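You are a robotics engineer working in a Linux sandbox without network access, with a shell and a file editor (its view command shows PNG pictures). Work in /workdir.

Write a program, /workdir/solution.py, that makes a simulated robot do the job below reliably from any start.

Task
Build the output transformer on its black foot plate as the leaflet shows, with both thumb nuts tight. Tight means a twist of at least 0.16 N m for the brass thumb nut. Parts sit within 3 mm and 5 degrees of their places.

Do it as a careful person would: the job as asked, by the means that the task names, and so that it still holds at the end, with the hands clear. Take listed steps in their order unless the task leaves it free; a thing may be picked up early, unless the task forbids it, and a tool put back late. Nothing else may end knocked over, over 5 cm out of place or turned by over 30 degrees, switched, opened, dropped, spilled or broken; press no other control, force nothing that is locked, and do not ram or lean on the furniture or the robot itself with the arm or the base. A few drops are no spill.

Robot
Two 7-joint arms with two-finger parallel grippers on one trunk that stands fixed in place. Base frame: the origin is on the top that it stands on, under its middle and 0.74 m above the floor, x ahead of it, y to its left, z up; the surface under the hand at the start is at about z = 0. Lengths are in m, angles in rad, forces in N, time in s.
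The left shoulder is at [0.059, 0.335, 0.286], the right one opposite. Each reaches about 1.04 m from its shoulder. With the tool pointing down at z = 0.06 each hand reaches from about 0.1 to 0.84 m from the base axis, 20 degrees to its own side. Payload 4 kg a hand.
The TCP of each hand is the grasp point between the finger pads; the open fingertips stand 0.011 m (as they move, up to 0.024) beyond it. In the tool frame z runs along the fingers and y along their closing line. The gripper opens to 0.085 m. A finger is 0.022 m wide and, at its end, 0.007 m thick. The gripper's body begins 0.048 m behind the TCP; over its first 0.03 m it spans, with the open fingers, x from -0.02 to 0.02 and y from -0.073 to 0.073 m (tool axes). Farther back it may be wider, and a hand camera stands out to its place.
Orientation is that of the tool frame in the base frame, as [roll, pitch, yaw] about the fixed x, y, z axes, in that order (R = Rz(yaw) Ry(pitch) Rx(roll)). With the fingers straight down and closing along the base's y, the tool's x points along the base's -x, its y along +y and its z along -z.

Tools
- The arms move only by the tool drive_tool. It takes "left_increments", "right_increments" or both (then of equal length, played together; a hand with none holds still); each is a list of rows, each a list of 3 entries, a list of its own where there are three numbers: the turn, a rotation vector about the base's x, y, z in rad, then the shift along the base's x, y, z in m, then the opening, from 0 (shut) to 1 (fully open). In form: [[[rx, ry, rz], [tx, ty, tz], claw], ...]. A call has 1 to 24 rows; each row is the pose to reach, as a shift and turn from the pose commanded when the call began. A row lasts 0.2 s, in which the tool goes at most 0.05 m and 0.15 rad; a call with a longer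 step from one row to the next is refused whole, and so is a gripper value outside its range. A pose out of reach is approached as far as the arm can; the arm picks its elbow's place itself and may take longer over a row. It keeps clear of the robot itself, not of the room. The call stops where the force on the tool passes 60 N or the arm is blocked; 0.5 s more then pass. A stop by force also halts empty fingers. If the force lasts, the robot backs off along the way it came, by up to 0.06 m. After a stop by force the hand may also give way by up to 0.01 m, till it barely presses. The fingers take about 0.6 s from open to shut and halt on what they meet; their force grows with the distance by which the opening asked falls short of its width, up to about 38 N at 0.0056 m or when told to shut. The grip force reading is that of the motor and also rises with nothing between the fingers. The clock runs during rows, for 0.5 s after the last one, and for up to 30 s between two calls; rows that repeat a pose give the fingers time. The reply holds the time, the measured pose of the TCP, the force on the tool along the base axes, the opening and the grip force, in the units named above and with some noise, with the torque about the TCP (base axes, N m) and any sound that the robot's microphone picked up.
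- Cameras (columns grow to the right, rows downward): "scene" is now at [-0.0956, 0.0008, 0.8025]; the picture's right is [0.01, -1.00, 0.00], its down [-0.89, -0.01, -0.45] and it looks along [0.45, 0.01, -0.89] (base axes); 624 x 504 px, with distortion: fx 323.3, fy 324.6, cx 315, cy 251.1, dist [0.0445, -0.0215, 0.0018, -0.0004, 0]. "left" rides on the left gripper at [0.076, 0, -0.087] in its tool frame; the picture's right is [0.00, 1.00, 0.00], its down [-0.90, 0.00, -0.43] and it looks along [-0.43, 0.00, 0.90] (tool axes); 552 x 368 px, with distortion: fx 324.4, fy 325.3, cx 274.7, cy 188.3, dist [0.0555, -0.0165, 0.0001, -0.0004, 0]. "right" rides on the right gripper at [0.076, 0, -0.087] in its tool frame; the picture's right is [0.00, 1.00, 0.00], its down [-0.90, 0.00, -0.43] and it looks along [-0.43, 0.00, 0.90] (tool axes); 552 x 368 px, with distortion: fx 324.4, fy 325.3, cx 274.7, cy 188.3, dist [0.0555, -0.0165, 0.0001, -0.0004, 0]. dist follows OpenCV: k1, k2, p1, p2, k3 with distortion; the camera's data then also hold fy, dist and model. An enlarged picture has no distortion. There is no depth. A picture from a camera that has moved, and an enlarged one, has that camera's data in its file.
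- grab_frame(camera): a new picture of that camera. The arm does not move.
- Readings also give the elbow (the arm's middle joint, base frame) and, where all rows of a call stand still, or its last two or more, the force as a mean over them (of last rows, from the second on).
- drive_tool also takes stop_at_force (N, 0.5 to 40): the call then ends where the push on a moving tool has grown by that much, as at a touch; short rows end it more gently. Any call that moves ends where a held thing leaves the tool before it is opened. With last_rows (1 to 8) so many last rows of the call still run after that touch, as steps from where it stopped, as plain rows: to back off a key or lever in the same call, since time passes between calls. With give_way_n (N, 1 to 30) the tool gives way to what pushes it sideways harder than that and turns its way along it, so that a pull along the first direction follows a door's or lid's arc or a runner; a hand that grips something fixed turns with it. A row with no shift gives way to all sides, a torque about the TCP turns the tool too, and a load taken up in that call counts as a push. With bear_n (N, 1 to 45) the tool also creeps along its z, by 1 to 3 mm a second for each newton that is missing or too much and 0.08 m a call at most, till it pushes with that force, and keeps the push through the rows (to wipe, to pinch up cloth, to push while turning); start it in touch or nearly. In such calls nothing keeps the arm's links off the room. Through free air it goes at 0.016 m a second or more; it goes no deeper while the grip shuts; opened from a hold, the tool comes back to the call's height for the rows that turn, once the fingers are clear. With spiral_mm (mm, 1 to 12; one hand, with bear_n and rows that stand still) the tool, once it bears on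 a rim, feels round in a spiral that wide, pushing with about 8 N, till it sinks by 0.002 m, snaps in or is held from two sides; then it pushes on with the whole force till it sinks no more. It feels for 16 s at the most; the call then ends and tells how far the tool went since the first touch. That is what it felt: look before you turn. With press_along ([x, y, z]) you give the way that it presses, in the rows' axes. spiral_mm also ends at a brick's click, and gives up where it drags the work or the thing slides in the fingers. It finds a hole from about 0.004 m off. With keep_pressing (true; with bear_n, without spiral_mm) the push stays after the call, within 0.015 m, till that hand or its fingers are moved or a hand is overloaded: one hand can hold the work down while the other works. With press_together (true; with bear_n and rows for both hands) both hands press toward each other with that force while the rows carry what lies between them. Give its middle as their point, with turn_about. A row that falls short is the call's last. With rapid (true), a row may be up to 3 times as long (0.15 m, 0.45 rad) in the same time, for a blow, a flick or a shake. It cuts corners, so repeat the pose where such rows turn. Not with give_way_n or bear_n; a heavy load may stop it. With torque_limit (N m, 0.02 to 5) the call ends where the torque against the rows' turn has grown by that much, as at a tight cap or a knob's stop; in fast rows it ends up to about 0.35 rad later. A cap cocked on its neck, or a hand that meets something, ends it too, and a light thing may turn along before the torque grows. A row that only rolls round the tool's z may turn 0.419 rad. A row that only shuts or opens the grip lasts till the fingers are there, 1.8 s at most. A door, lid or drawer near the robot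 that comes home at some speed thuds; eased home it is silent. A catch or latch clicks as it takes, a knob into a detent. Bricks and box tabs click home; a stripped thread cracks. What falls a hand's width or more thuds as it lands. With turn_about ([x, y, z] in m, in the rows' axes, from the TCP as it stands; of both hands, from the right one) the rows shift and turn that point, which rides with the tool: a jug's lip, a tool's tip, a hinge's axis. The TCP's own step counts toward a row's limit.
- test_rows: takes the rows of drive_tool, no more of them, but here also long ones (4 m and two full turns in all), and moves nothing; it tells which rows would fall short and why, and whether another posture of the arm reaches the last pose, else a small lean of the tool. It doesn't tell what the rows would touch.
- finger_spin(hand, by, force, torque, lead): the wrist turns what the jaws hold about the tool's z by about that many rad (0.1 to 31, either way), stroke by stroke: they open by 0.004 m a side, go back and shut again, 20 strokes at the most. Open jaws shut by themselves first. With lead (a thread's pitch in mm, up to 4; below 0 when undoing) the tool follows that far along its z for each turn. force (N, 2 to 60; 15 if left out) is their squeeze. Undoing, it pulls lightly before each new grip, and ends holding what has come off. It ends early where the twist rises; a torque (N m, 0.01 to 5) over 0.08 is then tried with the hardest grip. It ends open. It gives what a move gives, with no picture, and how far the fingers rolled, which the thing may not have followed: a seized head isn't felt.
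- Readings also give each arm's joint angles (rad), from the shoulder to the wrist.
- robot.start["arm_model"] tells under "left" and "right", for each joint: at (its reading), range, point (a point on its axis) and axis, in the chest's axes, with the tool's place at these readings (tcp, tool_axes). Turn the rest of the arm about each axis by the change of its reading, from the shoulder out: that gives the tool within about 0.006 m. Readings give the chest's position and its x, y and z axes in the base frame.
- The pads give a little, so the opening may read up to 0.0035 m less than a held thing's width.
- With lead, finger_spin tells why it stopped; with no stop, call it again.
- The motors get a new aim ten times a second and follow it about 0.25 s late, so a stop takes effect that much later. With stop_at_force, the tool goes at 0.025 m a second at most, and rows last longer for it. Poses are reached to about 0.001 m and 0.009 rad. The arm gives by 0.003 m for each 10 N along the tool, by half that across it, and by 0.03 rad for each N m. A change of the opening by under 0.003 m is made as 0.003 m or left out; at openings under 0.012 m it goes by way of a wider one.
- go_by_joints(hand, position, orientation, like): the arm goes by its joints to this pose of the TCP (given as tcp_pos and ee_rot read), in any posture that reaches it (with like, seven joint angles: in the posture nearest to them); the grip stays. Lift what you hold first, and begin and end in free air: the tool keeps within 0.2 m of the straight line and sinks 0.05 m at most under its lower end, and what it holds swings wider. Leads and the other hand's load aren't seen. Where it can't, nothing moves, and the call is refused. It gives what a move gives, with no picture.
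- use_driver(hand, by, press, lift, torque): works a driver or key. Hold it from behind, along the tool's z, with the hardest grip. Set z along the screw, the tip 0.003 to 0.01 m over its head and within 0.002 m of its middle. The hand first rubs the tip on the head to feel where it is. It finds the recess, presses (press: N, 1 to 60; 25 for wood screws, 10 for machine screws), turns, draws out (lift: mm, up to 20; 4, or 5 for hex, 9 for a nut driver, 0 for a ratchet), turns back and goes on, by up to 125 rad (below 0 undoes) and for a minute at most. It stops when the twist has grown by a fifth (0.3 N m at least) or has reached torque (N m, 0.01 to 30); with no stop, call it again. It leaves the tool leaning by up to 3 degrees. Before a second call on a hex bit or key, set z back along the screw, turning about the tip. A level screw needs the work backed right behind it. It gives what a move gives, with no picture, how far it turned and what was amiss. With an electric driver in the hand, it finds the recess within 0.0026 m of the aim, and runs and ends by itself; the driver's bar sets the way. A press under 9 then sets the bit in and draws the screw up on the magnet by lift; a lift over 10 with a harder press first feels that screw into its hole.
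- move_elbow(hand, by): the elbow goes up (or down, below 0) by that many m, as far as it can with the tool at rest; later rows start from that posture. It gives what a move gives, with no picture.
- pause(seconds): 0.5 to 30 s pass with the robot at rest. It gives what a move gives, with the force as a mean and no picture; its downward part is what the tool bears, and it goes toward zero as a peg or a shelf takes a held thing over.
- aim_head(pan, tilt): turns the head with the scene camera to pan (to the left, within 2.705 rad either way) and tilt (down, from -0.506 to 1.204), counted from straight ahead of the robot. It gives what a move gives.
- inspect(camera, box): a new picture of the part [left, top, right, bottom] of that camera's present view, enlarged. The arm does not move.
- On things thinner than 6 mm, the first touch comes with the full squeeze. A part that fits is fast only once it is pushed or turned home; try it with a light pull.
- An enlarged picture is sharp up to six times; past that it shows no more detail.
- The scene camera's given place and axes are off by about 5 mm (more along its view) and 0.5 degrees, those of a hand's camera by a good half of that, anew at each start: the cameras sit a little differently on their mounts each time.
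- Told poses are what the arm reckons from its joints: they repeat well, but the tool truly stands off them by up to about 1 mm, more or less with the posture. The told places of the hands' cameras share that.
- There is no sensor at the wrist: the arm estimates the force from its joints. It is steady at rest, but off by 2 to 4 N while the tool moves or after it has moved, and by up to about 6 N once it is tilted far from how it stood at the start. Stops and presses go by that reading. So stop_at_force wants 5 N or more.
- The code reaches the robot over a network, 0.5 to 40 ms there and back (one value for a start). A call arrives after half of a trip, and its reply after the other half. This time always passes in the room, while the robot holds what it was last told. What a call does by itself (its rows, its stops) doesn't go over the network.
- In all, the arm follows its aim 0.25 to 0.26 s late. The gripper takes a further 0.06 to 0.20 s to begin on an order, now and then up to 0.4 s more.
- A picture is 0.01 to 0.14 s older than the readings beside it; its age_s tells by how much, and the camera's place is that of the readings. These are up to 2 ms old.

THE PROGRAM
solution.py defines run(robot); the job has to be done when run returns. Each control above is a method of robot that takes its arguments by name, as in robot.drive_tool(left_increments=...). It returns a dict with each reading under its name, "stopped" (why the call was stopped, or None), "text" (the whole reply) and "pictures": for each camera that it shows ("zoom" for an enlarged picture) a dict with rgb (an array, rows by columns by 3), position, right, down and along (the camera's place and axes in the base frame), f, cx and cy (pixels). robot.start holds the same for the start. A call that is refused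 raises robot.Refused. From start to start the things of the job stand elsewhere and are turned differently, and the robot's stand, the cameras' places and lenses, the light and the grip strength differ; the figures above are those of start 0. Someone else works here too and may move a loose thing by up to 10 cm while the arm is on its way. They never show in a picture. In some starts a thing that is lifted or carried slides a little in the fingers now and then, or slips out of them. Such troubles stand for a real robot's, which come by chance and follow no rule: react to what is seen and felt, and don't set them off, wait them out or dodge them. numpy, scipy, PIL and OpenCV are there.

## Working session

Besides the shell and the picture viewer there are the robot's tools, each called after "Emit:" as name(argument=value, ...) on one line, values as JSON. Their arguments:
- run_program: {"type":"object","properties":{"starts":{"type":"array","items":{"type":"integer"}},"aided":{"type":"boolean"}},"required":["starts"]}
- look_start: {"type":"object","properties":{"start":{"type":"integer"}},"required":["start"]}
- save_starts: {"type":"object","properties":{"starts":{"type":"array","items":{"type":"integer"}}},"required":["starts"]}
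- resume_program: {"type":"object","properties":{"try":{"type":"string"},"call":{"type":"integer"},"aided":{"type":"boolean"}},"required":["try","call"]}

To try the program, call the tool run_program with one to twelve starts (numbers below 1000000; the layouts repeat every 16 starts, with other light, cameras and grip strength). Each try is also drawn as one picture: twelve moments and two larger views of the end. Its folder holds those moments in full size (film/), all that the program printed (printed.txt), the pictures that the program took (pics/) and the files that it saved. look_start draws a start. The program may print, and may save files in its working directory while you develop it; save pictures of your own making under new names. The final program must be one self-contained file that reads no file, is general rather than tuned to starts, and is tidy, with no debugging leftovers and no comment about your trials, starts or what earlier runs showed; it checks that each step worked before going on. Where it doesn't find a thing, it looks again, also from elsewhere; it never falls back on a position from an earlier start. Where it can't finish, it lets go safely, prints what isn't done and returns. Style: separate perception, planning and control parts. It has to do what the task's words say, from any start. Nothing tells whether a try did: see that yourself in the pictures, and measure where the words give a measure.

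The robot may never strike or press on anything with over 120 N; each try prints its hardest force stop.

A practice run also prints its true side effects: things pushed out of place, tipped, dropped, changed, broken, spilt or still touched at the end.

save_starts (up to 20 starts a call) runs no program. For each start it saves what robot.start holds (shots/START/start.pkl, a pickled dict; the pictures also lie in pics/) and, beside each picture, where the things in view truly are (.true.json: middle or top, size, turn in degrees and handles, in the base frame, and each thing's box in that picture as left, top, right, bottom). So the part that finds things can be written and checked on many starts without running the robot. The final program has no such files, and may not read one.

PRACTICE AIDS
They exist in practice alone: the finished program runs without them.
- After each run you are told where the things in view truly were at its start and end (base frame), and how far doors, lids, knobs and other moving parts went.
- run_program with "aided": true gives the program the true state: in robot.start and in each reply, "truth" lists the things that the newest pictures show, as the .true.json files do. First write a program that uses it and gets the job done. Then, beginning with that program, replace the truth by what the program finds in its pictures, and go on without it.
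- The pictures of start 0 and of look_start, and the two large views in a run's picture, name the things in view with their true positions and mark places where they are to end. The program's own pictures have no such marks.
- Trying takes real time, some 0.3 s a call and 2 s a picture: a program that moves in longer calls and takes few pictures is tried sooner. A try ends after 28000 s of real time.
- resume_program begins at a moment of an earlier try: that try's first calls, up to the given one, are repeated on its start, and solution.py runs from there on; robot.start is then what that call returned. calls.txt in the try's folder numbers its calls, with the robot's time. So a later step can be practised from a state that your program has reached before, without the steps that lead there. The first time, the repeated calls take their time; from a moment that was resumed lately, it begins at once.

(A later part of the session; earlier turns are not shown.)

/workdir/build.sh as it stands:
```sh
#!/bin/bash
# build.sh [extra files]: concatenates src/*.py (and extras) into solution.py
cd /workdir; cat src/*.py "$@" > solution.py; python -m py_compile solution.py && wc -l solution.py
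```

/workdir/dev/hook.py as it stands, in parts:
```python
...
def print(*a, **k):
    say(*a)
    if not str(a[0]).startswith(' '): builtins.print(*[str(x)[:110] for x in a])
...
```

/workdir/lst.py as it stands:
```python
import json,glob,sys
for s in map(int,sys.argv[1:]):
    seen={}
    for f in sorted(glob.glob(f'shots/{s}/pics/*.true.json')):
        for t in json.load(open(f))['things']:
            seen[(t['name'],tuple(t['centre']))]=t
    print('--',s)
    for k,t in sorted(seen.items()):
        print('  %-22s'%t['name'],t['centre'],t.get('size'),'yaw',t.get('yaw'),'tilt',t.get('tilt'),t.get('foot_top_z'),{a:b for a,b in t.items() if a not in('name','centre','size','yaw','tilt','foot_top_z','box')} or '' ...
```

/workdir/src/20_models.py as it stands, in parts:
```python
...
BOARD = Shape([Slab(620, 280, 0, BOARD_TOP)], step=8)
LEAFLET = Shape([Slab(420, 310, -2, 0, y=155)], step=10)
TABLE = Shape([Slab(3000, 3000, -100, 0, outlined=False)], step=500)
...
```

```bash
cd /workdir && cat src/60_builder.py dev/hook.py dev/aided.py dev/common.py dev/room.py
```

```text
# ======================================================================================
# Control: building the transformer
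# ======================================================================================

ATTEMPTS = 8
HOVER = 2.5 * MM
INCH = 2.5 * MM
TOUCH = 7  # N
ON_FOOT = spread(2 * MM, 1.5 * MM, 0.003, 0.01)


class Builder:
    def __init__(self, robot):
        self.link = Link(robot)
        self.arms = [Arm(self.link, side) for side in ("left", "right")]
        self.world = World()
        self.planner = Planner(self.world, self.arms)

    # ---- getting about

    def rise(self, arm):
        high = aloft(arm.tool, arm.opening, arm.load)
        if high[2, 3] > arm.tool[2, 3] + 2 * MM:
            arm.move(high)

    def park(self, arm):
        if not arm.parked:
            self.rise(arm)
            joints = np.r_[arm.parking[:6], np.clip(arm.joints[6], -2.8, 2.8)]
            if arm.tool[2, 3] < 0.3:
                raised = self.planner.raised(arm, arm.joints, 0.32 - arm.tool[2, 3], 0.1)
                if raised is not None and not self.planner.sweep_clear(arm, arm.joints, joints):
                    arm.swing_to(raised)
            arm.swing_to(joints)
            arm.parked = True

    def travel(self, arm, tool):
        """Take the tool to a pose at travelling height, with the other arm out of the way."""
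        self.park(self.arms[1 - self.arms.index(arm)])
        self.rise(arm)
        path = self.planner.route(arm, tool)
        if path is None:
            raise Setback("there is no clear way")
        for joints in path[:-1]:
            arm.swing_to(joints)
        arm.swing_to(path[-1], tool)

    def approach(self, arm, tool):
        """Take the tool to a pose: straight if that is near, else by way of the travelling height."""
        step = difference(tool, arm.tool)
        if norm(step[:3]) > 0.16 or norm(step[3:]) > 0.12 or not self.planner.line_clear(
                pose(arm.tool[:3, 3], tool[:3, :3]), tool, arm.opening, load=arm.load):
            self.travel(arm, aloft(tool, arm.opening, arm.load))
        if norm(difference(tool, arm.tool)[:3]) > 2.5 * MM:
            arm.move(tool)

    def look_at(self, arm, shape, T, margin, besides=None):
        load = [(arm.load.shape, arm.tool @ arm.load.T)] if arm.load else []
        return arm.look(apply(T, shape.corners), margin, self.world.blockers(besides) + load)

    # ---- getting ready

    def calibrate_camera(self, arm):
        """Look at the foot plate from several sides to learn how the hand's camera truly sits."""
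        foot, sightings = self.world.foot, []
        middle = apply(foot.T, EZ * 0.05)
        outward = math.atan2(*(middle - arm.chain.shoulder)[1::-1])
        for yaw, lean, distance in ((1.1, 0, 0.3), (2.0, 0.25, 0.26), (3.1, -0.2, 0.28), (4.2, 0.1, 0.25), (5.1, -0.1, 0.3)):
            tool = self.planner.vantage(arm, middle, distance, outward + yaw + np.array([0, -0.3, 0.3]), lean)
            if tool is not None:
                self.travel(arm, tool)
                view = self.look_at(arm, FOOT, foot.T, 0.008, foot)
                guesses = [nudged(foot.T, np.r_[EZ * z, EZ * a]) for z in (-0.006, 0, 0.006) for a in (-0.02, 0, 0.02)]
                fit = locate(FOOT, guesses, [view], spread(0.02, 0.02, 0.02, 0.05), 0.02, keep=3, finest=0.5 * MM)
                if fit is not None and fit.quality > LIKELY:
                    sightings.append((view, fit))
        if len(sightings) < 3:
            raise Setback(f"the {arm.side} camera doesn't make out the foot plate")
        arm.correction, T = calibrate(sightings)
        for view, _ in sightings:
            view.camera = view.told @ arm.correction
        arm.correction, foot.T = calibrate([(view, refine(FOOT, T, [view], spread(0.02, 0.02, 0.02, 0.05), 1.5 * MM, 0.5 * MM))
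                                            for view, _ in sightings])

    # ---- taking a part

    def choose_grip(self, part, seat, shunned):
        """A grip for building the part in, or else one for laying it down where that can be had."""
        planner, kind = self.planner, part.kind
        grip = planner.plan(part, [seat], kind.lean, shunned)
        grip = grip or planner.plan(part, planner.resting_places(part), STEEPEST, shunned)
        if grip is None:
            raise Setback(f"there is no way to grip the {kind.name}")
        return grip

    def sight(self, arm, part, earlier=()):
        """Look at a loose part and correct its pose; returns the views that show it where it is now."""
        view = self.look_at(arm, part.shape, part.T, 0.012 if earlier else 0.02, part)
        fit = follow(part.kind, part.T, [view], self.world)
        if fit is None:
            self.world.loose.remove(part)
            raise Setback(f"the {part.kind.name} is no longer where it was")
        both = follow(part.kind, fit.T, [view, *earlier], self.world, 0.004) if earlier else None
        if both is not None and both.quality > fit.quality - 0.15:
            part.T = both.T
            return [view, *earlier]
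        part.T = fit.T
        return [view]

    def take(self, part, seat, shunned):
        """Close in on a part, looking at it on the way, and lift it; returns the arm that holds it."""
        views, arm = [], None
        for _ in range(6):
            grip, planned = self.choose_grip(part, seat, shunned), part.T
            views, arm = views if grip.arm is arm else [], grip.arm
            ready = backed_off(grip.tool, READY)
            if not views:
                self.travel(arm, self.aside(arm, aloft(ready, grip.opening)))
                arm.set_jaws(FULL_OPENING)
                views = self.sight(arm, part)
                continue
            if not self.planner.hand_clear(ready, arm.opening):
                arm.set_jaws(grip.opening)
            self.approach(arm, ready)
            views = self.sight(arm, part, views[:2])
            tool = part.T @ inverse(planned) @ grip.tool
            if len(views) > 1 and norm(difference(part.T, planned) * [1, 1, 1, 0.04, 0.04, 0.04]) < 4 * MM \
                    and self.planner.hand_clear(tool, grip.opening, part, extra=-0.5 * MM) \
                    and self.planner.hand_clear(shifted(tool, EZ * 0.4 * MM), grip.width, part, extra=-0.5 * MM):
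                break
        else:
            raise Setback(f"the {part.kind.name} can't be pinned down")
        try:
            self.grasp(arm, part, tool, grip)
        except Setback:
            shunned.append(grip)
            raise
        return arm

    def aside(self, arm, tool):
        """A clear pose a little to the side of this one, for a view from another angle."""
        for distance in (0.045, -0.045, 0.02, -0.02):
            beside = shifted(tool, unit(tool[:3, 1] * [1, 1, 0]) * distance)
            if self.planner.posture(arm, beside) is not None and self.planner.hand_clear(beside, FULL_OPENING, extra=0.01):
                return beside
        return tool

    def grasp(self, arm, part, tool, grip):
        arm.claw = grip.opening / FULL_OPENING
        arm.move(backed_off(tool, 0.03), 0.08)
        touched = arm.glide(tool, 0.025, stop_at_force=TOUCH + 2)
        if touched and norm(difference(tool, arm.tool)[:3]) > 2 * MM:
            arm.glide(backed_off(tool, READY))
            raise Setback(f"the fingers met something over the {part.kind.name}")
        arm.set_jaws(0)
        if not -4 * MM < arm.opening - grip.width < 2 * MM:
            arm.set_jaws(grip.opening)
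            arm.glide(backed_off(tool, READY))
            raise Setback(f"the jaws didn't close on the {part.kind.name}")
        self.world.loose.remove(part)
        part.T = inverse(arm.tool) @ part.T
        part.T[1, 3] = 0
        arm.load, arm.grip_width = part, grip.width
        arm.move(shifted(arm.tool, EZ * 0.02), 0.05)
        self.rise(arm)
        self.check_load(arm)

    def check_load(self, arm):
        """Measure how the held part sits in the hand."""
        part = arm.load
        if arm.opening < arm.grip_width - 5 * MM:
            raise Setback(f"the {part.kind.name} has slipped out")
        view = arm.look(apply(arm.tool @ part.T, part.shape.corners), 0.008, self.world.blockers())
        fit = find_in_hand(part.kind, part.T, [view.relative_to(arm.tool)])
        if fit.quality < 0.35:
            raise Setback(f"the {part.kind.name} isn't seen in the hand")
        part.T = part.kind.nearest(fit.T, part.T)
        return view

    # ---- putting a part down

    def let_go(self, arm):
        part, arm.load = arm.load, None
        part.T = arm.tool @ part.T
        arm.set_jaws(arm.grip_width + RELEASE)
        arm.move(shifted(arm.tool, EZ * 0.02), 0.05)
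        self.rise(arm)
        return part

    def lay_down(self, arm):
        """Put the held part on a free spot, as near to upright as the grip allows."""
        part = arm.load
        lying = Part(part.kind, arm.tool @ part.T)
        placing = self.planner.placing(arm, arm.joints, lying, part.T, arm.grip_width,
                                       self.planner.resting_places(lying), STEEPEST)
        if placing is None:
            raise Setback(f"there is no place to lay the {part.kind.name} down")
        self.approach(arm, shifted(placing.T, EZ * 0.02) @ inverse(part.T))
        self.check_load(arm)
        arm.move(shifted(placing.T, EZ * (placing.drop + 0.006)) @ inverse(part.T), 0.05)
        arm.glide(shifted(placing.T, EZ * (placing.drop - 0.5 * MM)) @ inverse(part.T), 0.01, stop_at_force=TOUCH)
        self.world.loose.append(self.let_go(arm))
        part.T = placing.T

    def reference(self, step):
        """The thing by which a step's part is aimed, and the part's seat relative to it."""
        if step.kind in (WASHER, RED_COIL, YELLOW_COIL):
            return self.world.built[1], inverse(STEPS[0].seat) @ step.seat
        return self.world.foot, step.seat

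    def landmarks(self, step):
        """Groups of points to look at when aiming, in the foot plate's frame."""
        if step.kind in (SPACER, NUT):
            return [step.seat[:3, 3] * EX + grid([0.0], [0.0], np.array([STUD_TOP - 20, STUD_TOP]) * MM)]
        if step.kind in (CLAMP, TERMINAL):
            return [grid([s * STUD_X], [0], [STUD_TOP - 20, STUD_TOP]) * MM for s in SIDES]
        return [grid([-58, 58], [-25, 25], [15, 20]) * MM if step.kind is CORE else
                grid([-58, 58], [-15, 15], [60, STUD_TOP]) * MM if step.kind is BAR else
                grid([-42, 42], [-12, 12], [50, 71]) * MM]

    def view_landmarks(self, arm, step, tool, besides):
        """Views of the place where a part goes, from either side of the tool's last line of approach."""
        views = []
        for k, points in enumerate(self.landmarks(step)):
            points = apply(self.world.foot.T, points)
            for side in SIDES[::1 - 2 * k]:
                sight = tool[:3, :3] @ unit([-0.22, 0.24 * side, 1])
                eye = apply(tool, arm.mount[:3, 3])
                middle = points.mean(axis=0)
                self.approach(arm, shifted(tool, middle + sight * (eye[2] - middle[2]) / sight[2] - eye))
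                load = [(arm.load.shape, arm.tool @ arm.load.T)] if arm.load else []
                views.append(arm.look(points, 0.012, self.world.blockers(besides) + load))
        return views

    def build_in(self, arm, step):
        """Aim the held part at its place, slide it home and let go; False if the grip doesn't allow that."""
        part, world = arm.load, self.world
        reference, seat = self.reference(step)
        placing = self.planner.placing(arm, arm.joints, part, part.T, arm.grip_width, [reference.T @ seat], part.kind.lean)
        if placing is None:
            return False
        seat = inverse(reference.T) @ placing.T
        high = aloft(placing.T @ inverse(part.T), arm.opening, part)
        fit = refine(reference.shape, reference.T, self.view_landmarks(arm, step, high, reference), ON_FOOT)
        if fit.quality < 0.3:
            raise Setback(f"the place for the {part.kind.name} isn't seen")
        reference.T = fit.T
        self.check_load(arm)
        entry = shifted(reference.T @ seat, EZ * (step.travel + HOVER))
        arm.move(aloft(entry @ inverse(part.T), arm.opening, part))
        arm.move(shifted(entry, EZ * 3 * INCH) @ inverse(part.T))
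        holds = []
        for k, gain in ((2, 1.0), (1, 0.8), (0, 0.6)):
            self.check_load(arm)
            holds = [T for T in holds if norm(difference(T, part.T)[:3]) < 0.7 * MM] + [part.T]
            part.T = nudged(part.T, np.mean([difference(T, part.T) for T in holds], axis=0))
            step_down = difference(shifted(entry, EZ * k * INCH) @ inverse(part.T), arm.tool)
            arm.drive([step_down * [gain, gain, 1, gain, gain, gain]])
            print("   aim error", difference(shifted(entry, EZ * k * INCH), arm.tool @ part.T) * 1000)
        if step.kind is NUT:
            self.screw_on(arm, reference.T @ seat)
        else:
            home = shifted(reference.T @ seat, EZ * (placing.drop or -0.3 * MM)) @ inverse(part.T)
            arm.glide(shifted(entry, -EZ * min(HOVER + 0.006, entry[2, 3] - (home @ part.T)[2, 3])) @ inverse(part.T), 0.008, stop_at_force=TOUCH)
            if arm.tool[2, 3] - home[2, 3] > 0.5 * MM:
                arm.glide(home, 0.02, stop_at_force=TOUCH)
            if arm.tool[2, 3] - home[2, 3] > 1.5 * MM:
                raise Setback(f"the {part.kind.name} doesn't go home")
        self.let_go(arm)
        part.T = reference.T @ seat
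        part.margin = 0.0
        world.built.append(part)
        arm.set_jaws(FULL_OPENING)
        fit = refine(part.shape, part.T, self.view_landmarks(arm, step, arm.tool, part)[:2], spread(2 * MM, 2 * MM, 0.02, 0.03))
        print("   seated", part.kind.name, round(fit.quality, 2), difference(fit.T, part.T) * 1000)
        if step.kind is CORE:
            part.T = fit.T
        return True

    def screw_on(self, arm, seat):
        arm.glide(shifted(seat, EZ * 0.002) @ inverse(arm.load.T), 0.005, stop_at_force=5)
        for _ in range(4):
            print("   nut height", (arm.tool @ arm.load.T)[2, 3] - seat[2, 3])
            reply = self.link.call("finger_spin", hand=arm.side, by=25, force=20, torque=0.25, lead=1.0)
            print(reply["text"][:600])
            if reply["stopped"]:
                break

    # ---- the whole job

    def do_step(self, step):
        shunned = []
        for _ in range(ATTEMPTS):
            reference, seat = self.reference(step)
            part = self.find(step.kind)
            arm = self.take(part, reference.T @ seat, shunned)
            if self.build_in(arm, step):
                return
            self.lay_down(arm)

    def find(self, kind):
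        return min((p for p in self.world.loose if p.kind is kind), key=lambda p: norm(p.T[:3, 3] - self.world.foot.T[:3, 3]))

    def unfold(self):
        for arm in self.arms:
            arm.move(shifted(arm.tool, [-0.04, 0, max(0.0, 0.38 - arm.tool[2, 3])]))
        for arm in self.arms:
            self.park(arm)


# ---- development hooks (not part of the final program)
import pickle, time, traceback, os
np.set_printoptions(precision=2, suppress=True, linewidth=200)
DEV = dict(n=0, fits=[], t0=time.time(), link=None, truth={})
def _draw(view, shape, T, text):
    w = 480; s = w / view.rgb.shape[1]
    im = cv2.resize(np.clip(view.rgb, 0, 255).astype(np.uint8), None, fx=s, fy=s, interpolation=cv2.INTER_AREA)
    if T is not None:
        for u in outline(view, shape, T)[1]:
            cv2.circle(im, tuple(np.round(((u + .5) * s - .5) * 16).astype(int).tolist()), 10, (255, 0, 255), -1, cv2.LINE_AA, 4)
    cv2.putText(im, text, (2, 12), 0, .42, (0, 0, 0), 3); cv2.putText(im, text, (2, 12), 0, .42, (255, 255, 255), 1)
    os.makedirs('fits', exist_ok=True); cv2.imwrite('fits/%03d.jpg' % DEV['n'], im[..., ::-1]); DEV['n'] += 1
import builtins
def say(*a):
    with open('log.txt', 'a') as f: builtins.print('%6.1f' % DEV['link'].readings['t'], *a, file=f)
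def print(*a, **k):
    say(*a)
    if not str(a[0]).startswith(' '): builtins.print(*[str(x)[:110] for x in a])
_depth = [0]
def _wrap_fit(name, get):
    f = globals()[name]
    def g(*a, **k):
        _depth[0] += 1; t = time.time()
        try: r = f(*a, **k)
        finally: _depth[0] -= 1
        if not _depth[0]:
            shape, T0, views = get(a)
            n0 = DEV['n']
            for v in views[:4]: _draw(v, shape, T0 if r is None else r.T, '%d %s q%.2f' % (DEV['n'], name, -1 if r is None else r.quality))
            if r is None: say('  ', name, '#%d' % n0, None)
            else: say('  ', name, '#%d' % n0, 'q%.2f n%d' % (r.quality, r.count), 'at', r.T[:3, 3] * 1e3, 'moved', difference(r.T, T0) * 1e3, '%.1fs' % (time.time() - t))
        return r
    globals()[name] = g
_wrap_fit('refine', lambda a: (a[0], a[1], a[2]))
_wrap_fit('locate', lambda a: (a[0], a[1][len(a[1]) // 2], a[2]))
_wrap_fit('follow', lambda a: (a[0].shape, a[1], a[2][:1]))
_wrap_fit('find_in_hand', lambda a: (a[0].shape, a[1], a[2]))
_call = Link.call
def _logged(self, name, **k):
    DEV['link'] = self; DEV['calls'] = DEV.get('calls', 0) + 1
    r = _call(self, name, **k)
    for t in r.get('truth', []): DEV['truth'][(t['name'], tuple(t['centre']))] = t
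    if name in ('drive_tool', 'go_by_joints', 'finger_spin'):
        h = k.get('hand') or ('left' if 'left_increments' in k else 'right')
        opts = {a: b for a, b in k.items() if a in ('stop_at_force', 'bear_n', 'spiral_mm')}
        if r['stopped'] or opts or VERBOSE:
            say('     [%d]' % DEV['calls'], name, h[0], opts or '', np.array(r[h + '_tcp_pos']) * 1e3, 'F', r[h + '_ft_force'], 'w', r[h + '_grip_width'], 'q3 %.2f' % r[h + '_joint angles'][2], r['stopped'] or '')
    return r
Link.call = _logged
_plan = Planner.plan
def _plan_logged(self, part, goals, lean, shunned=()):
    t = time.time(); g = _plan(self, part, goals, lean, shunned)
    say('   plan', part.kind.name, len(goals), None if g is None else (g.arm.side, 'cost %.2f' % g.cost, 'tilt %.0f' % math.degrees(tilt_of(g.tool)), 'yaw %.0f' % math.degrees(heading(g.tool)), 'open %.0f' % (g.opening * 1e3), (inverse(g.tool) @ part.T)[:3, 3] * 1e3), '%.1fs' % (time.time() - t))
    return g
Planner.plan = _plan_logged
_init = Setback.__init__
def _setback(self, *a):
    _init(self, *a); say('!! SETBACK', *a)
Setback.__init__ = _setback
VERBOSE = False
VERBOSE = False
NAMES = {'brass thumb nut': NUT, 'brown terminal board': TERMINAL, 'ceramic spacer': SPACER, 'core bar': BAR, 'insulating washer': WASHER,
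         'red coil': RED_COIL, 'yellow coil': YELLOW_COIL, 'steel clamp': CLAMP, 'three-legged core': CORE}
def truth_survey(b):
    b.link.call('aim_head', pan=0.1, tilt=1.15); b.link.call('grab_frame', camera='scene')
    T = list(DEV['truth'].values()); w = b.world
    c = [t['centre'] for t in T if t['name'] == 'steel clamp'][0]; B = np.array([c[0] - 0.075, c[1] - 0.09, 0]); R = rot(EZ * -math.pi / 2)
    w.board = Thing(BOARD, pose(B, R)); w.surfaces.append(w.board)
    w.foot = Thing(FOOT, pose(B + [-0.06, 0, 0], R)); w.built.append(w.foot)
    w.furniture.append(Thing(WALL, pose(B + [0, -0.66, 0], rot(EZ * math.pi)), 0.02))
    for t in T:
        if t['name'] in NAMES:
            k = NAMES[t['name']]; p = np.array(t['centre']) + EZ * {CLAMP: 0.003, TERMINAL: -0.003}.get(k, 0)
            w.loose.append(Part(k, pose(p, rot(EZ * math.radians(t['yaw'])))))
            if k in (WASHER, CLAMP, TERMINAL):
                w.stands.append(Thing(Shape([Slab(k.size[0] * 800, k.size[1] * 1000 - 12, 0, 23)]), pose(p * [1, 1, 0], R)))
        if t['name'] == 'transformer leaflet':
            Rz = rot(EZ * math.radians(t['yaw']))
            w.furniture.append(Thing(LEAFLET, pose(np.array(t['centre']) * [1, 1, 0] - Rz[:, 1] * 0.0965, Rz @ rot(EX * 1.03)), 0.008))
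    say([p.kind.name for p in w.loose])
def run(robot):
    b = Builder(robot); DEV['link'] = b.link
    try:
        b.unfold(); truth_survey(b)
        for arm in b.arms:
            b.calibrate_camera(arm); say('cal', difference(arm.correction, np.eye(4)) * 1e3, b.world.foot.T[:3, 3] * 1e3)
        for step in STEPS:
            say('STEP', step.kind.name); b.do_step(step)
    except Exception:
        say(traceback.format_exc()); print(traceback.format_exc().splitlines()[-1])
    say('real %.0f s' % (time.time() - DEV['t0']))
import glob,pickle,time,sys
for f in sorted(glob.glob('/workdir/src/*.py')): exec(compile(open(f).read(),f,'exec'))
np.set_printoptions(precision=2,suppress=True,linewidth=190)
RUNS={s:f'/workdir/runs/{"007" if s in(4,8) else "008"}_start{s}' for s in(0,1,3,4,6,7,8,10,11,14)}
def load(s): return pickle.load(open(RUNS[s]+'/log.pkl','rb'))
def draw(view,items,crop=None,w=400):
    im=np.clip(view.rgb,0,255).astype(np.uint8); allp=[]
    pts=[(outline(view,sh,T)[1],c) for sh,T,c in items]
    x0=y0=0; s=w/im.shape[1]
    if crop and pts and len(pts[0][0]):
        p=pts[0][0]; c=(p.min(0)+p.max(0))/2; r=max((p.max(0)-p.min(0)).max()*crop/2,20); x0,y0=c[0]-r,c[1]-r*.75; s=w/2/r
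    im=cv2.warpAffine(im,np.array([[s,0,-x0*s],[0,s,-y0*s]]),(w,int(w*.75)),flags=cv2.INTER_CUBIC)
    for p,c in pts:
        for u in p: cv2.circle(im,tuple(np.round((u-[x0,y0])*s*16).astype(int).tolist()),10,c,-1,cv2.LINE_AA,4)
    return im
def label(im,t,y=12): cv2.putText(im,t,(2,y),0,.42,(0,0,0),3); cv2.putText(im,t,(2,y),0,.42,(255,255,255),1); return im
def sheet(ims,cols,name='/tmp/a.png'):
    ims=list(ims)
    while len(ims)%cols: ims.append(ims[0]*0)
    cv2.imwrite(name,np.vstack([np.hstack(ims[i:i+cols]) for i in range(0,len(ims),cols)])[...,::-1])
MAG=(255,0,255);GRN=(0,255,0)
exec(open('/workdir/dev/common.py').read())
ims=[]
LEAF=Shape([Slab(420,297,-2,0,y=148.5)],step=10)
for s in RUNS:
    d=load(s); L=d['log']; B=pose(d['B'],rot(EZ*-np.pi/2))
    v=View([l for l in L if l['tag']=='wide'][0]['pic'])
    fb=refine(BOARD,B,[v],spread(.02,.02,.02,.02),0.015,0.003)
    v.camera=B@inverse(fb.T)@v.camera
    fs=[]
    for x,y in((0,0.178),(-0.6,0.12)):
        f=locate(LEAF,[B@pose([x,y,0.007],rot(EZ*a)@rot(EX*1.05)) for a in np.arange(-.6,.61,.03)],[v],np.array([.02,.02,.002,.01,.01,.05]),0.09,0.006,3,0.003); fs.append(f)
        P=inverse(B)@f.T; print(s,'leaf',round(f.quality,2),f.count,P[:3,3]*1e3,'lean %.2f yaw %.2f'%(math.asin(P[2,1]),heading(P)),end='   ')
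    print([(np.round(apply(inverse(B),t['centre']),3),t['yaw'],t['size']) for t in d['truth'] if 'leaflet' in t['name'] and 'transformer' not in t['name']])
    W=Shape([Slab(1000,2,0,2,y=1)],step=20)
    if s in(0,1,3,4,7,14): ims.append(draw(v,[(BOARD,B,MAG),(LEAF,fs[0].T,MAG),(LEAF,fs[1].T,MAG),(W,B@pose([.66,0,0],rot(EZ*-np.pi/2)),GRN),(W,B@pose([.385,0,0],rot(EZ*-np.pi/2)),GRN),(W,B@pose([-.385,0,0],rot(EZ*-np.pi/2)),GRN)],w=530))
sheet(ims,3)
```

```bash
cd /workdir && sed -i 's/LEAFLET = Shape(\[Slab(420, 310, -2, 0, y=155)\], step=10)/LEAFLET = Shape([Slab(420, 297, -2, 0, y=148.5)], step=10)/' src/20_models.py && ./build.sh dev/hook.py dev/aided.py && python dev/lst.py 2 2>/dev/null || python lst.py 2
```

```text
1536 solution.py
-- 2
  black foot plate       [0.3, -0.005, 0.063] [0.15, 0.07, 0.109] yaw -90.0 tilt 0 [0.009, 0.118] 
  brass thumb nut        [0.327, -0.164, 0.016] [0.024, 0.024, 0.014] yaw -105.0 tilt 0 [0.009, 0.023] 
  brass thumb nut        [0.488, 0.103, 0.016] [0.024, 0.024, 0.014] yaw -44.0 tilt 0 [0.009, 0.023] 
  brown terminal board   [0.435, -0.095, 0.028] [0.14, 0.036, 0.01] yaw -90.0 tilt 0 [0.023, 0.033] 
  ceramic spacer         [0.237, 0.039, 0.017] [0.014, 0.014, 0.016] yaw 67.0 tilt 0 [0.009, 0.025] 
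  ceramic spacer         [0.245, -0.119, 0.017] [0.014, 0.014, 0.016] yaw -36.0 tilt 0 [0.009, 0.025] 
  core bar               [0.21, 0.118, 0.014] [0.084, 0.024, 0.014] yaw -1.0 tilt 10 [0.0, 0.029] 
  insulating washer      [0.275, -0.267, 0.024] [0.054, 0.048, 0.002] yaw -90.0 tilt 0 [0.023, 0.025] 
  insulating washer      [0.36, -0.267, 0.024] [0.054, 0.048, 0.002] yaw -90.0 tilt 0 [0.023, 0.025] 
  insulating washer      [0.445, -0.267, 0.024] [0.054, 0.048, 0.002] yaw -90.0 tilt 0 [0.023, 0.025] 
  red coil               [0.324, 0.17, 0.015] [0.054, 0.048, 0.011] yaw -12.0 tilt 0 [0.009, 0.02] 
  red coil               [0.41, 0.205, 0.015] [0.054, 0.048, 0.011] yaw 94.0 tilt 0 [0.009, 0.02] 
  steel clamp            [0.435, 0.085, 0.022] [0.14, 0.034, 0.01] yaw -90.0 tilt 0 [0.017, 0.027] 
  three-legged core      [0.353, 0.342, 0.033] [0.084, 0.024, 0.056] yaw -46.0 tilt 7 [0.0, 0.065] 
  transformer kit board  [0.36, -0.005, 0.012] [0.62, 0.28, 0.023] yaw -90.0 tilt 0 [0.0, 0.023] 
  yellow coil            [0.441, 0.336, 0.01] [0.054, 0.048, 0.011] yaw 69.0 tilt 8 [0.0, 0.02] 
```

Emit:
run_program(starts=[2], aided=true)

```text
start 2: the program ran to its end; ended at 556 s after 494 calls; force stops 0; side effects: none; picture: runs/013_start2/film.png
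truly, at the start (base frame, m): three-legged core middle [0.353, 0.342, 0.033], turned -46.0 degrees; insulating washer middle [0.275, -0.267, 0.024], turned -90.0 degrees; red coil middle [0.41, 0.205, 0.015], turned 94.0 degrees; insulating washer middle [0.36, -0.267, 0.024], turned -90.0 degrees; yellow coil middle [0.441, 0.336, 0.01], turned 69.0 degrees; insulating washer middle [0.445, -0.267, 0.024], turned -90.0 degrees; red coil middle [0.324, 0.17, 0.015], turned -12.0 degrees; core bar middle [0.21, 0.118, 0.014], turned -1.0 degrees; steel clamp middle [0.435, 0.085, 0.022], turned -90.0 degrees; ceramic spacer middle [0.237, 0.039, 0.017], turned 67.0 degrees; ceramic spacer middle [0.245, -0.119, 0.017], turned -36.0 degrees; brown terminal board middle [0.435, -0.095, 0.028], turned -90.0 degrees; brass thumb nut middle [0.488, 0.103, 0.016], turned -44.0 degrees; brass thumb nut middle [0.327, -0.164, 0.016], turned -105.0 degrees; black foot plate middle [0.3, -0.005, 0.063], turned -90.0 degrees; transformer kit board middle [0.36, -0.005, 0.012], turned -90.0 degrees
truly, at the end (base frame, m): three-legged core middle [0.3, -0.005, 0.043], turned -90.0 degrees; insulating washer middle [0.3, -0.006, 0.03], turned -90.0 degrees; red coil middle [0.3, -0.006, 0.064], turned 90.0 degrees; insulating washer middle [0.3, -0.005, 0.043], turned -90.0 degrees; yellow coil middle [0.3, -0.005, 0.05], turned 90.0 degrees; insulating washer middle [0.299, -0.006, 0.057], turned -91.0 degrees; red coil middle [0.3, -0.006, 0.037], turned -90.0 degrees; steel clamp middle [0.3, -0.006, 0.084], turned -90.0 degrees; ceramic spacer middle [0.3, 0.053, 0.097], turned 60.0 degrees; brown terminal board middle [0.3, -0.005, 0.11], turned -90.0 degrees; brass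 thumb nut middle [0.488, 0.103, 0.016], turned -44.0 degrees; brass thumb nut middle [0.312, 0.165, 0.016], turned -60.0 degrees; black foot plate middle [0.3, -0.005, 0.063], turned -90.0 degrees; transformer kit board middle [0.36, -0.005, 0.012], turned -90.0 degrees; bulged capacitor middle [0.25, 0.41, 0.035], turned -90.0 degrees; small plywood block middle [0.25, 0.41, 0.009], turned -90.0 degrees
<run_path>.Setback: the thumb nut is no longer where it was
```

```bash
cd /workdir && cut -c1-200 runs/013_start2/log.txt | grep -v 'aim error' | tail -120
```

```text
 301.9    find_in_hand #98 q0.85 n228 at [ 0.27 -0.3  17.34] moved [-0.04 -0.06 -0.01  0.96 -0.88  0.14] 0.0s
 304.0    find_in_hand #99 q0.84 n224 at [ 0.37 -0.16 17.29] moved [ 0.1   0.14 -0.05  0.25  2.01 -0.45] 0.0s
 304.8    find_in_hand #100 q0.84 n223 at [ 0.38 -0.11 17.41] moved [0.01 0.04 0.12 0.32 0.03 1.78] 0.0s
 305.6    find_in_hand #101 q0.84 n225 at [ 0.41 -0.47 17.39] moved [ 0.03 -0.34  0.03 -0.17 -0.86  0.43] 0.0s
 308.2      [264] drive_tool l {'stop_at_force': 7} [299.4  -5.9  88.8] F [-0.7, 1.0, -0.4] w 0.048 q3 -0.04 
 309.3      [265] drive_tool l {'stop_at_force': 7} [299.7  -6.2  80.7] F [-1.2, 1.9, 2.0] w 0.048 q3 -0.03 
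 316.6    refine #102 q0.63 n329 at [299.87  -5.93  63.21] moved [-0.    0.25  0.48  2.89  3.17 -2.29] 0.1s
 316.6    seated red coil 0.63 [-0.    0.25  0.48  2.89  3.17 -2.29]
 316.6 STEP core bar
 316.6    plan core bar 1 ('right', 'cost 0.41', 'tilt 0', 'yaw 179', 'open 36', array([ 0.  ,  0.  , 20.62])) 0.2s
 326.3    follow #104 q0.97 n152 at [209.94 118.17  13.33] moved [  -0.06    0.17   -0.67   -3.52 -211.64    8.76] 0.1s
 326.3    plan core bar 1 ('right', 'cost 0.17', 'tilt 12', 'yaw 180', 'open 36', array([ 0.  ,  0.  , 19.12])) 0.1s
 329.6    follow #105 q0.95 n116 at [209.91 118.83  14.94] moved [-0.03  0.66  1.62 -3.08 39.64 -7.89] 0.0s
 329.6    follow #106 q0.96 n266 at [209.79 118.6   14.69] moved [-0.13 -0.23 -0.25  1.02 -1.43  0.73] 0.1s
 333.1      [283] drive_tool r {'stop_at_force': 9} [206.8 118.8  33.1] F [0.6, 0.2, -0.5] w 0.0365 q3 -0.04 
 336.7    find_in_hand #107 q0.93 n113 at [-0.82  0.44 19.25] moved [-0.59  0.44  0.32 -0.5  -4.14  2.56] 0.0s
 341.3    refine #108 q0.61 n231 at [298.74  -4.35  -0.05] moved [-1.02  1.4  -0.02  3.41  1.74 -6.08] 0.1s
 341.3    find_in_hand #110 q0.93 n115 at [-0.14 -0.13 19.17] moved [ 0.69 -0.57 -0.08 -1.27  6.51 -2.06] 0.0s
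 343.5    find_in_hand #111 q0.80 n107 at [ 0.08  0.   19.06] moved [ 0.21  0.13 -0.11  2.33 -9.99  2.52] 0.0s
 344.3    find_in_hand #112 q0.87 n117 at [-0.14  0.   19.29] moved [-0.22  0.    0.22  1.69 -1.18 -1.19] 0.0s
 345.1    find_in_hand #113 q0.90 n110 at [-0.26  0.25 18.99] moved [-0.22  0.24 -0.19  0.14  0.06  0.26] 0.0s
 346.8      [301] drive_tool r {'stop_at_force': 7} [299.2  -4.6  97.6] F [-1.0, 2.1, -1.5] w 0.024 q3 -0.03 
 347.5      [302] drive_tool r {'stop_at_force': 7} [298.4  -5.1  97.3] F [1.0, 0.9, -1.5] w 0.024 q3 -0.03 
 354.4    refine #114 q0.94 n268 at [298.27  -5.38  77.44] moved [-0.68 -0.74 -0.52 -9.23 -8.66  6.82] 0.1s
 354.4    seated core bar 0.94 [-0.68 -0.74 -0.52 -9.23 -8.66  6.82]
 354.4 STEP clamp
 354.4    plan clamp 1 ('left', 'cost 0.09', 'tilt 0', 'yaw -90', 'open 46', array([ 0.  ,  0.  , 16.27])) 0.1s
 360.8    follow #116 q0.89 n244 at [435.41  84.99  23.51] moved [  0.41  -0.01  -1.49  16.17 -69.64   6.23] 0.1s
 360.8    plan clamp 1 ('left', 'cost 0.04', 'tilt 4', 'yaw -90', 'open 46', array([ 0.  ,  0.  , 16.27])) 0.1s
 362.3    follow #117 q0.92 n203 at [435.18  84.35  25.4 ] moved [ -0.23  -0.64   1.89 -18.27  69.31  -2.71] 0.1s
 362.3    follow #118 q0.90 n446 at [435.13  84.61  25.13] moved [-0.05  0.26 -0.27  0.69 -0.98 -0.42] 0.1s
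 365.4      [318] drive_tool l {'stop_at_force': 9} [434.7  84.8  41.2] F [-0.5, 0.6, 0.5] w 0.0463 q3 -0.03 
 369.3    find_in_hand #119 q0.95 n172 at [ 0.2  -0.22 15.98] moved [ 0.35 -0.22 -0.29 -3.44  1.32 -1.33] 0.0s
 375.6    refine #120 q0.62 n280 at [300.24  -5.78   0.73] moved [ 1.49 -1.43  0.78 -4.89 -1.2   3.32] 0.2s
 375.6    find_in_hand #124 q0.83 n150 at [ 0.21 -0.9  16.23] moved [ 0.   -0.67  0.24  1.41 -1.37 -0.34] 0.0s
 377.7    find_in_hand #125 q0.85 n154 at [-0.01 -0.56 15.88] moved [-0.21  0.33 -0.35 -2.5   0.11 -0.64] 0.0s
 378.5    find_in_hand #126 q0.83 n151 at [ 0.18 -0.14 15.91] moved [ 0.19  0.42  0.03 -2.11  0.67  0.21] 0.0s
 379.3    find_in_hand #127 q0.87 n156 at [-0.2  -0.62 16.21] moved [-0.29 -0.26  0.31 -1.82 -0.17  0.23] 0.0s
 381.8      [340] drive_tool l {'stop_at_force': 7} [299.8  -5.3 136.5] F [0.7, 0.0, 0.1] w 0.0341 q3 -0.03 
 384.1      [341] drive_tool l {'stop_at_force': 7} [300.   -6.2 103.8] F [-0.9, -0.6, -0.4] w 0.0341 q3 -0.03 
 394.4    refine #128 q0.93 n107 at [300.98  -6.25  87.27] moved [ 0.62 -0.58 -0.46  9.18  0.22 -1.5 ] 0.1s
 394.4    seated clamp 0.93 [ 0.62 -0.58 -0.46  9.18  0.22 -1.5 ]
 394.4 STEP spacer
 394.4    plan spacer 1 ('right', 'cost 0.33', 'tilt 0', 'yaw 180', 'open 26', array([-4.  ,  0.  , 18.55])) 5.6s
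 410.2    follow #130 q0.92 n117 at [236.98  39.24  17.48] moved [-0.02  0.24  0.48 -1.03 -0.74  0.  ] 0.1s
 410.2    plan spacer 1 ('right', 'cost 0.22', 'tilt 0', 'yaw -180', 'open 26', array([-4.  ,  0.  , 18.55])) 5.7s
 417.5    follow #131 q0.93 n113 at [236.93  39.82  18.14] moved [-0.05  0.58  0.66  1.31  0.77  0.  ] 0.1s
 417.5    follow #132 q0.91 n226 at [236.82  39.59  18.2 ] moved [-0.11 -0.22  0.06 -1.23 -0.71 -0.  ] 0.1s
 421.1      [362] drive_tool r {'stop_at_force': 9} [232.8  39.5  36.5] F [0.4, 1.4, 1.5] w 0.0257 q3 0.03 
 425.1    find_in_hand #133 q0.78 n73 at [-3.9   0.84 18.6 ] moved [ -0.03   0.84   0.4  -30.59   0.34   0.08] 0.0s
 428.4    refine #134 q0.58 n107 at [300.26  -3.94   0.29] moved [ 0.03  1.85 -0.44  4.38 -0.15 -0.12] 0.1s
 428.4    find_in_hand #136 q0.80 n74 at [-4.08  0.79 19.03] moved [-0.18 -0.06  0.43 -6.77 -3.61  0.01] 0.0s
 430.3    find_in_hand #137 q0.78 n73 at [-4.1   0.74 18.69] moved [-0.03 -0.05 -0.34  1.2   5.58 -0.01] 0.0s
 431.1    find_in_hand #138 q0.73 n67 at [-4.18  1.02 18.87] moved [-0.08  0.28  0.18 -2.13 -4.38  0.01] 0.0s
 432.0    find_in_hand #139 q0.78 n72 at [-4.04  1.1  19.  ] moved [ 0.11  0.22  0.22 -0.94 -0.95  0.  ] 0.0s
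 434.5      [380] drive_tool r {'stop_at_force': 7} [296.3  54.  139.2] F [-1.2, 1.3, -0.6] w 0.0127 q3 -0.06 
 436.2      [381] drive_tool r {'stop_at_force': 7} [296.2  54.1 116.4] F [-0.6, 0.1, 0.8] w 0.0127 q3 -0.06 
 443.0    refine #140 q0.96 n196 at [300.09  53.97  97.52] moved [-0.18  0.21  0.05 -4.98 -2.32 -0.  ] 0.1s
 443.0    seated spacer 0.96 [-0.18  0.21  0.05 -4.98 -2.32 -0.  ]
 443.0 STEP spacer
 443.0    plan spacer 1 ('left', 'cost 0.11', 'tilt 0', 'yaw -150', 'open 26', array([ 0.  ,  0.  , 18.55])) 0.8s
 452.3    follow #142 q0.98 n123 at [ 245.6  -119.48   17.17] moved [ 0.6  -0.48  0.17 -0.07 -0.03  0.  ] 0.1s
 452.3    plan spacer 1 ('left', 'cost 0.05', 'tilt 0', 'yaw -120', 'open 26', array([ 0.  ,  0.  , 18.55])) 0.6s
 456.3    follow #143 q0.99 n120 at [ 245.22 -119.45   17.97] moved [-0.38  0.03  0.79 -0.26  0.69 -0.  ] 0.1s
 456.3    follow #144 q0.98 n244 at [ 245.29 -119.46   17.87] moved [ 0.08 -0.   -0.09  0.03 -0.34  0.  ] 0.1s
 459.2      [399] drive_tool l {'stop_at_force': 9} [ 245.4 -119.6   36.7] F [0.0, -1.6, 1.7] w 0.0257 q3 -0.02 
 463.2    find_in_hand #145 q0.74 n72 at [ 0.34 -0.6  18.82] moved [  0.41  -0.6   -0.11 -32.48   9.85   0.3 ] 0.0s
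 466.4    refine #146 q0.58 n107 at [300.67  -5.24   1.31] moved [ 0.41 -1.3   1.02  0.48  0.58 -9.53] 0.1s
 466.4    find_in_hand #148 q0.87 n85 at [-0.51 -0.54 19.86] moved [-0.84  0.05  1.04 37.47 -8.3  -0.07] 0.0s
 468.3    find_in_hand #149 q0.87 n84 at [-0.78 -0.79 19.92] moved [-0.27 -0.25  0.06  2.02 -2.04  0.  ] 0.0s
 469.1    find_in_hand #150 q0.88 n86 at [-0.74 -0.66 19.91] moved [ 0.04  0.13 -0.01  5.53 -1.2   0.01] 0.0s
 469.9    find_in_hand #151 q0.86 n83 at [-0.74 -0.72 19.92] moved [0.02 0.   0.01 4.02 0.13 0.  ] 0.0s
 472.4      [417] drive_tool l {'stop_at_force': 7} [299.6 -64.  141. ] F [0.0, -0.8, 0.5] w 0.0139 q3 0.02 
 474.1      [418] drive_tool l {'stop_at_force': 7} [299.5 -63.7 117.6] F [-0.2, -1.2, -0.5] w 0.0139 q3 0.01 
 481.7    refine #152 q0.95 n161 at [299.95 -63.28  97.19] moved [-0.45  0.31 -0.91 -2.86  0.22  0.01] 0.1s
 481.7    seated spacer 0.95 [-0.45  0.31 -0.91 -2.86  0.22  0.01]
 481.7 STEP terminal board
 481.7    plan terminal board 1 ('left', 'cost 0.08', 'tilt 0', 'yaw -90', 'open 48', array([ 0.  ,  0.  , 15.54])) 0.1s
 484.8    follow #154 q0.90 n248 at [435.52 -95.23  24.65] moved [ 0.52 -0.23 -0.35 -0.15 -0.99  4.35] 0.1s
 484.8    plan terminal board 1 ('left', 'cost 0.06', 'tilt 0', 'yaw -90', 'open 48', array([ 0.  ,  0.  , 15.54])) 0.1s
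 486.4    follow #155 q0.85 n190 at [435.32 -95.    24.94] moved [-0.2   0.23  0.3  -0.    0.96 -0.73] 0.1s
 486.4    follow #156 q0.87 n434 at [435.4  -95.13  24.86] moved [ 0.08 -0.13 -0.08 -0.58 -0.92  0.24] 0.1s
 489.3      [433] drive_tool l {'stop_at_force': 9} [435.6 -95.4  41. ] F [-0.7, -0.9, -0.9] w 0.0485 q3 -0.02 
 493.3    find_in_hand #157 q0.81 n147 at [ 0.04 -0.44 15.68] moved [ 0.31 -0.44 -0.45  2.96 -0.68 -2.43] 0.0s
 500.8    refine #158 q0.52 n153 at [300.46  -5.78   0.01] moved [-0.2  -0.54 -1.3  -5.36 -1.85  7.01] 0.2s
 500.8    find_in_hand #162 q0.82 n147 at [ 0.06 -0.71 16.01] moved [ 0.02 -0.27  0.32 -0.42 -0.93  0.48] 0.0s
 502.8    find_in_hand #163 q0.82 n148 at [ 0.01 -0.49 15.56] moved [-0.04  0.23 -0.45 -0.    1.76  0.12] 0.0s
 503.6    find_in_hand #164 q0.79 n142 at [-0.08 -0.72 15.53] moved [-0.09 -0.24 -0.03  1.75  0.02  0.04] 0.0s
 504.4    find_in_hand #165 q0.84 n152 at [ 0.35 -0.59 15.54] moved [ 0.38  0.01  0.   -0.59  0.15 -0.  ] 0.0s
 506.9      [455] drive_tool l {'stop_at_force': 7} [299.8  -5.6 129.6] F [-1.0, -0.3, 0.5] w 0.036 q3 -0.04 
 507.9      [456] drive_tool l {'stop_at_force': 7} [300.   -5.6 122.8] F [-1.8, 0.7, 1.7] w 0.036 q3 -0.04 
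 518.4    refine #166 q0.82 n98 at [300.29  -5.66 107.76] moved [-0.17 -0.07  0.75 -8.59  6.56  0.84] 0.1s
 518.4    seated terminal board 0.82 [-0.17 -0.07  0.75 -8.59  6.56  0.84]
 518.4 STEP thumb nut
 518.4    plan thumb nut 1 ('right', 'cost 0.14', 'tilt 0', 'yaw 75', 'open 35', array([ 0.  ,  0.  , 19.16])) 0.7s
 528.7    follow #168 q0.67 n96 at [ 326.13 -163.65   15.84] moved [-0.87  0.35 -0.16  0.79 -0.   -0.  ] 0.2s
 528.7    plan thumb nut 1 ('right', 'cost 0.11', 'tilt 0', 'yaw 30', 'open 35', array([ 0.  ,  0.  , 19.16])) 0.3s
 533.5    follow #169 q0.78 n107 at [ 326.52 -163.5    17.55] moved [ 0.39  0.15  1.7  -0.21 -0.24 -0.  ] 0.2s
 533.5    follow #170 q0.75 n209 at [ 326.55 -163.39   17.45] moved [ 0.03  0.11 -0.1  -0.54 -0.76 -0.  ] 0.3s
 537.1      [478] drive_tool r {'stop_at_force': 9} [ 326.7 -163.7   36. ] F [0.4, 1.4, 0.5] w 0.0355 q3 0.01 
 540.5    find_in_hand #171 q0.62 n76 at [-4.52 -0.34 25.76] moved [ -4.55  -0.34   6.11  15.24 -99.3    1.46] 0.2s
 546.7    find_in_hand #172 q0.52 n65 at [-4.14 -0.02 24.84] moved [ 0.37  0.32 -0.92  3.84 12.61  0.37] 0.2s
 549.2      [488] drive_tool r {'stop_at_force': 7} [310.8 162.3  40.7] F [0.1, 0.6, 0.7] w 0.0233 q3 -0.01 
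 552.6    plan thumb nut 1 ('right', 'cost 0.04', 'tilt 0', 'yaw 75', 'open 35', array([ 0.  ,  0.  , 19.16])) 0.8s
 555.9    follow #173 None
 555.9 !! SETBACK the thumb nut is no longer where it was
 555.9 Traceback (most recent call last):
  File "solution.py", line 1533, in run
    say('STEP', step.kind.name); b.do_step(step)
                                 ~~~~~~~~~^^^^^^
  File "solution.py", line 1431, in do_step
    arm = self.take(part, reference.T @ seat, shunned)
  File "solution.py", line 1255, in take
    views = self.sight(arm, part)
  File "solution.py", line 1237, in sight
    raise Setback(f"the {part.kind.name} is no longer where it was")
<run_path>.Setback: the thumb nut is no longer where it was

 555.9 <run_path>.Setback: the thumb nut is no longer where it was
 555.9 real 365 s
```

View /workdir/runs/013_start2/film.png

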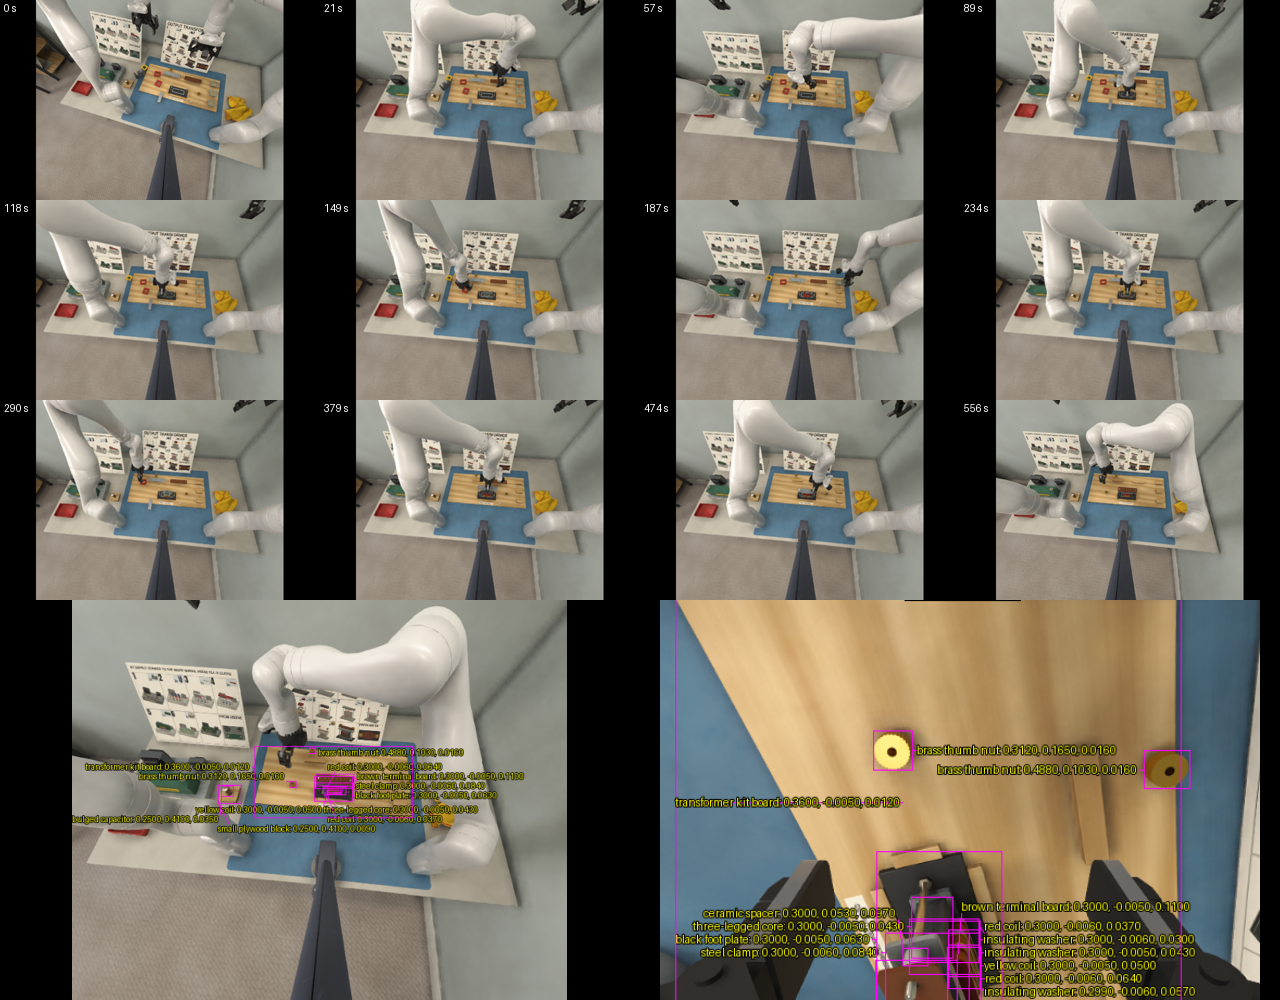

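```bash
cd /workdir && cat dev/fits.py; ls runs/013_start2/pics | tail -14; python - <<'E'
import cv2,glob,numpy as np
fs=sorted(glob.glob('runs/013_start2/pics/*.png'))[-6:]
print(fs)
ims=[cv2.resize(cv2.imread(f),(552,368)) for f in fs]
fi=[cv2.resize(cv2.imread('runs/013_start2/fits/%03d.jpg'%i),(552,368)) for i in (168,169,171)]
cv2.imwrite('/tmp/a.png',np.vstack([np.hstack(ims[:3]),np.hstack(ims[3:]),np.hstack(fi)]))
E
```

```text
# fits.py RUN cols n1 n2 a-b ... -> /tmp/a.png
import sys,cv2,numpy as np,glob
run=sorted(glob.glob('/workdir/runs/'+sys.argv[1]+'*'))[0]; cols=int(sys.argv[2]); ns=[]
for a in sys.argv[3:]:
    ns+=list(range(int(a.split('-')[0]),int(a.split('-')[-1])+1))
ims=[cv2.imread(run+'/fits/%03d.jpg'%n) for n in ns]; ims=[cv2.resize(i,(480,320)) for i in ims if i is not None]
while len(ims)%cols: ims.append(ims[0]*0)
im=np.vstack([np.hstack(ims[i:i+cols]) for i in range(0,len(ims),cols)])
if im.shape[1]>1600: im=cv2.resize(im,None,fx=1600/im.shape[1],fy=1600/im.shape[1],interpolation=cv2.INTER_AREA)
cv2.imwrite('/tmp/a.png',im)
508_zoom.json
508_zoom.png
510_zoom.json
510_zoom.png
516_zoom.json
516_zoom.png
519_zoom.json
519_zoom.png
525_zoom.json
525_zoom.png
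529_zoom.json
529_zoom.png
538_zoom.json
538_zoom.png
['runs/013_start2/pics/510_zoom.png', 'runs/013_start2/pics/516_zoom.png', 'runs/013_start2/pics/519_zoom.png', 'runs/013_start2/pics/525_zoom.png', 'runs/013_start2/pics/529_zoom.png', 'runs/013_start2/pics/538_zoom.png']
```

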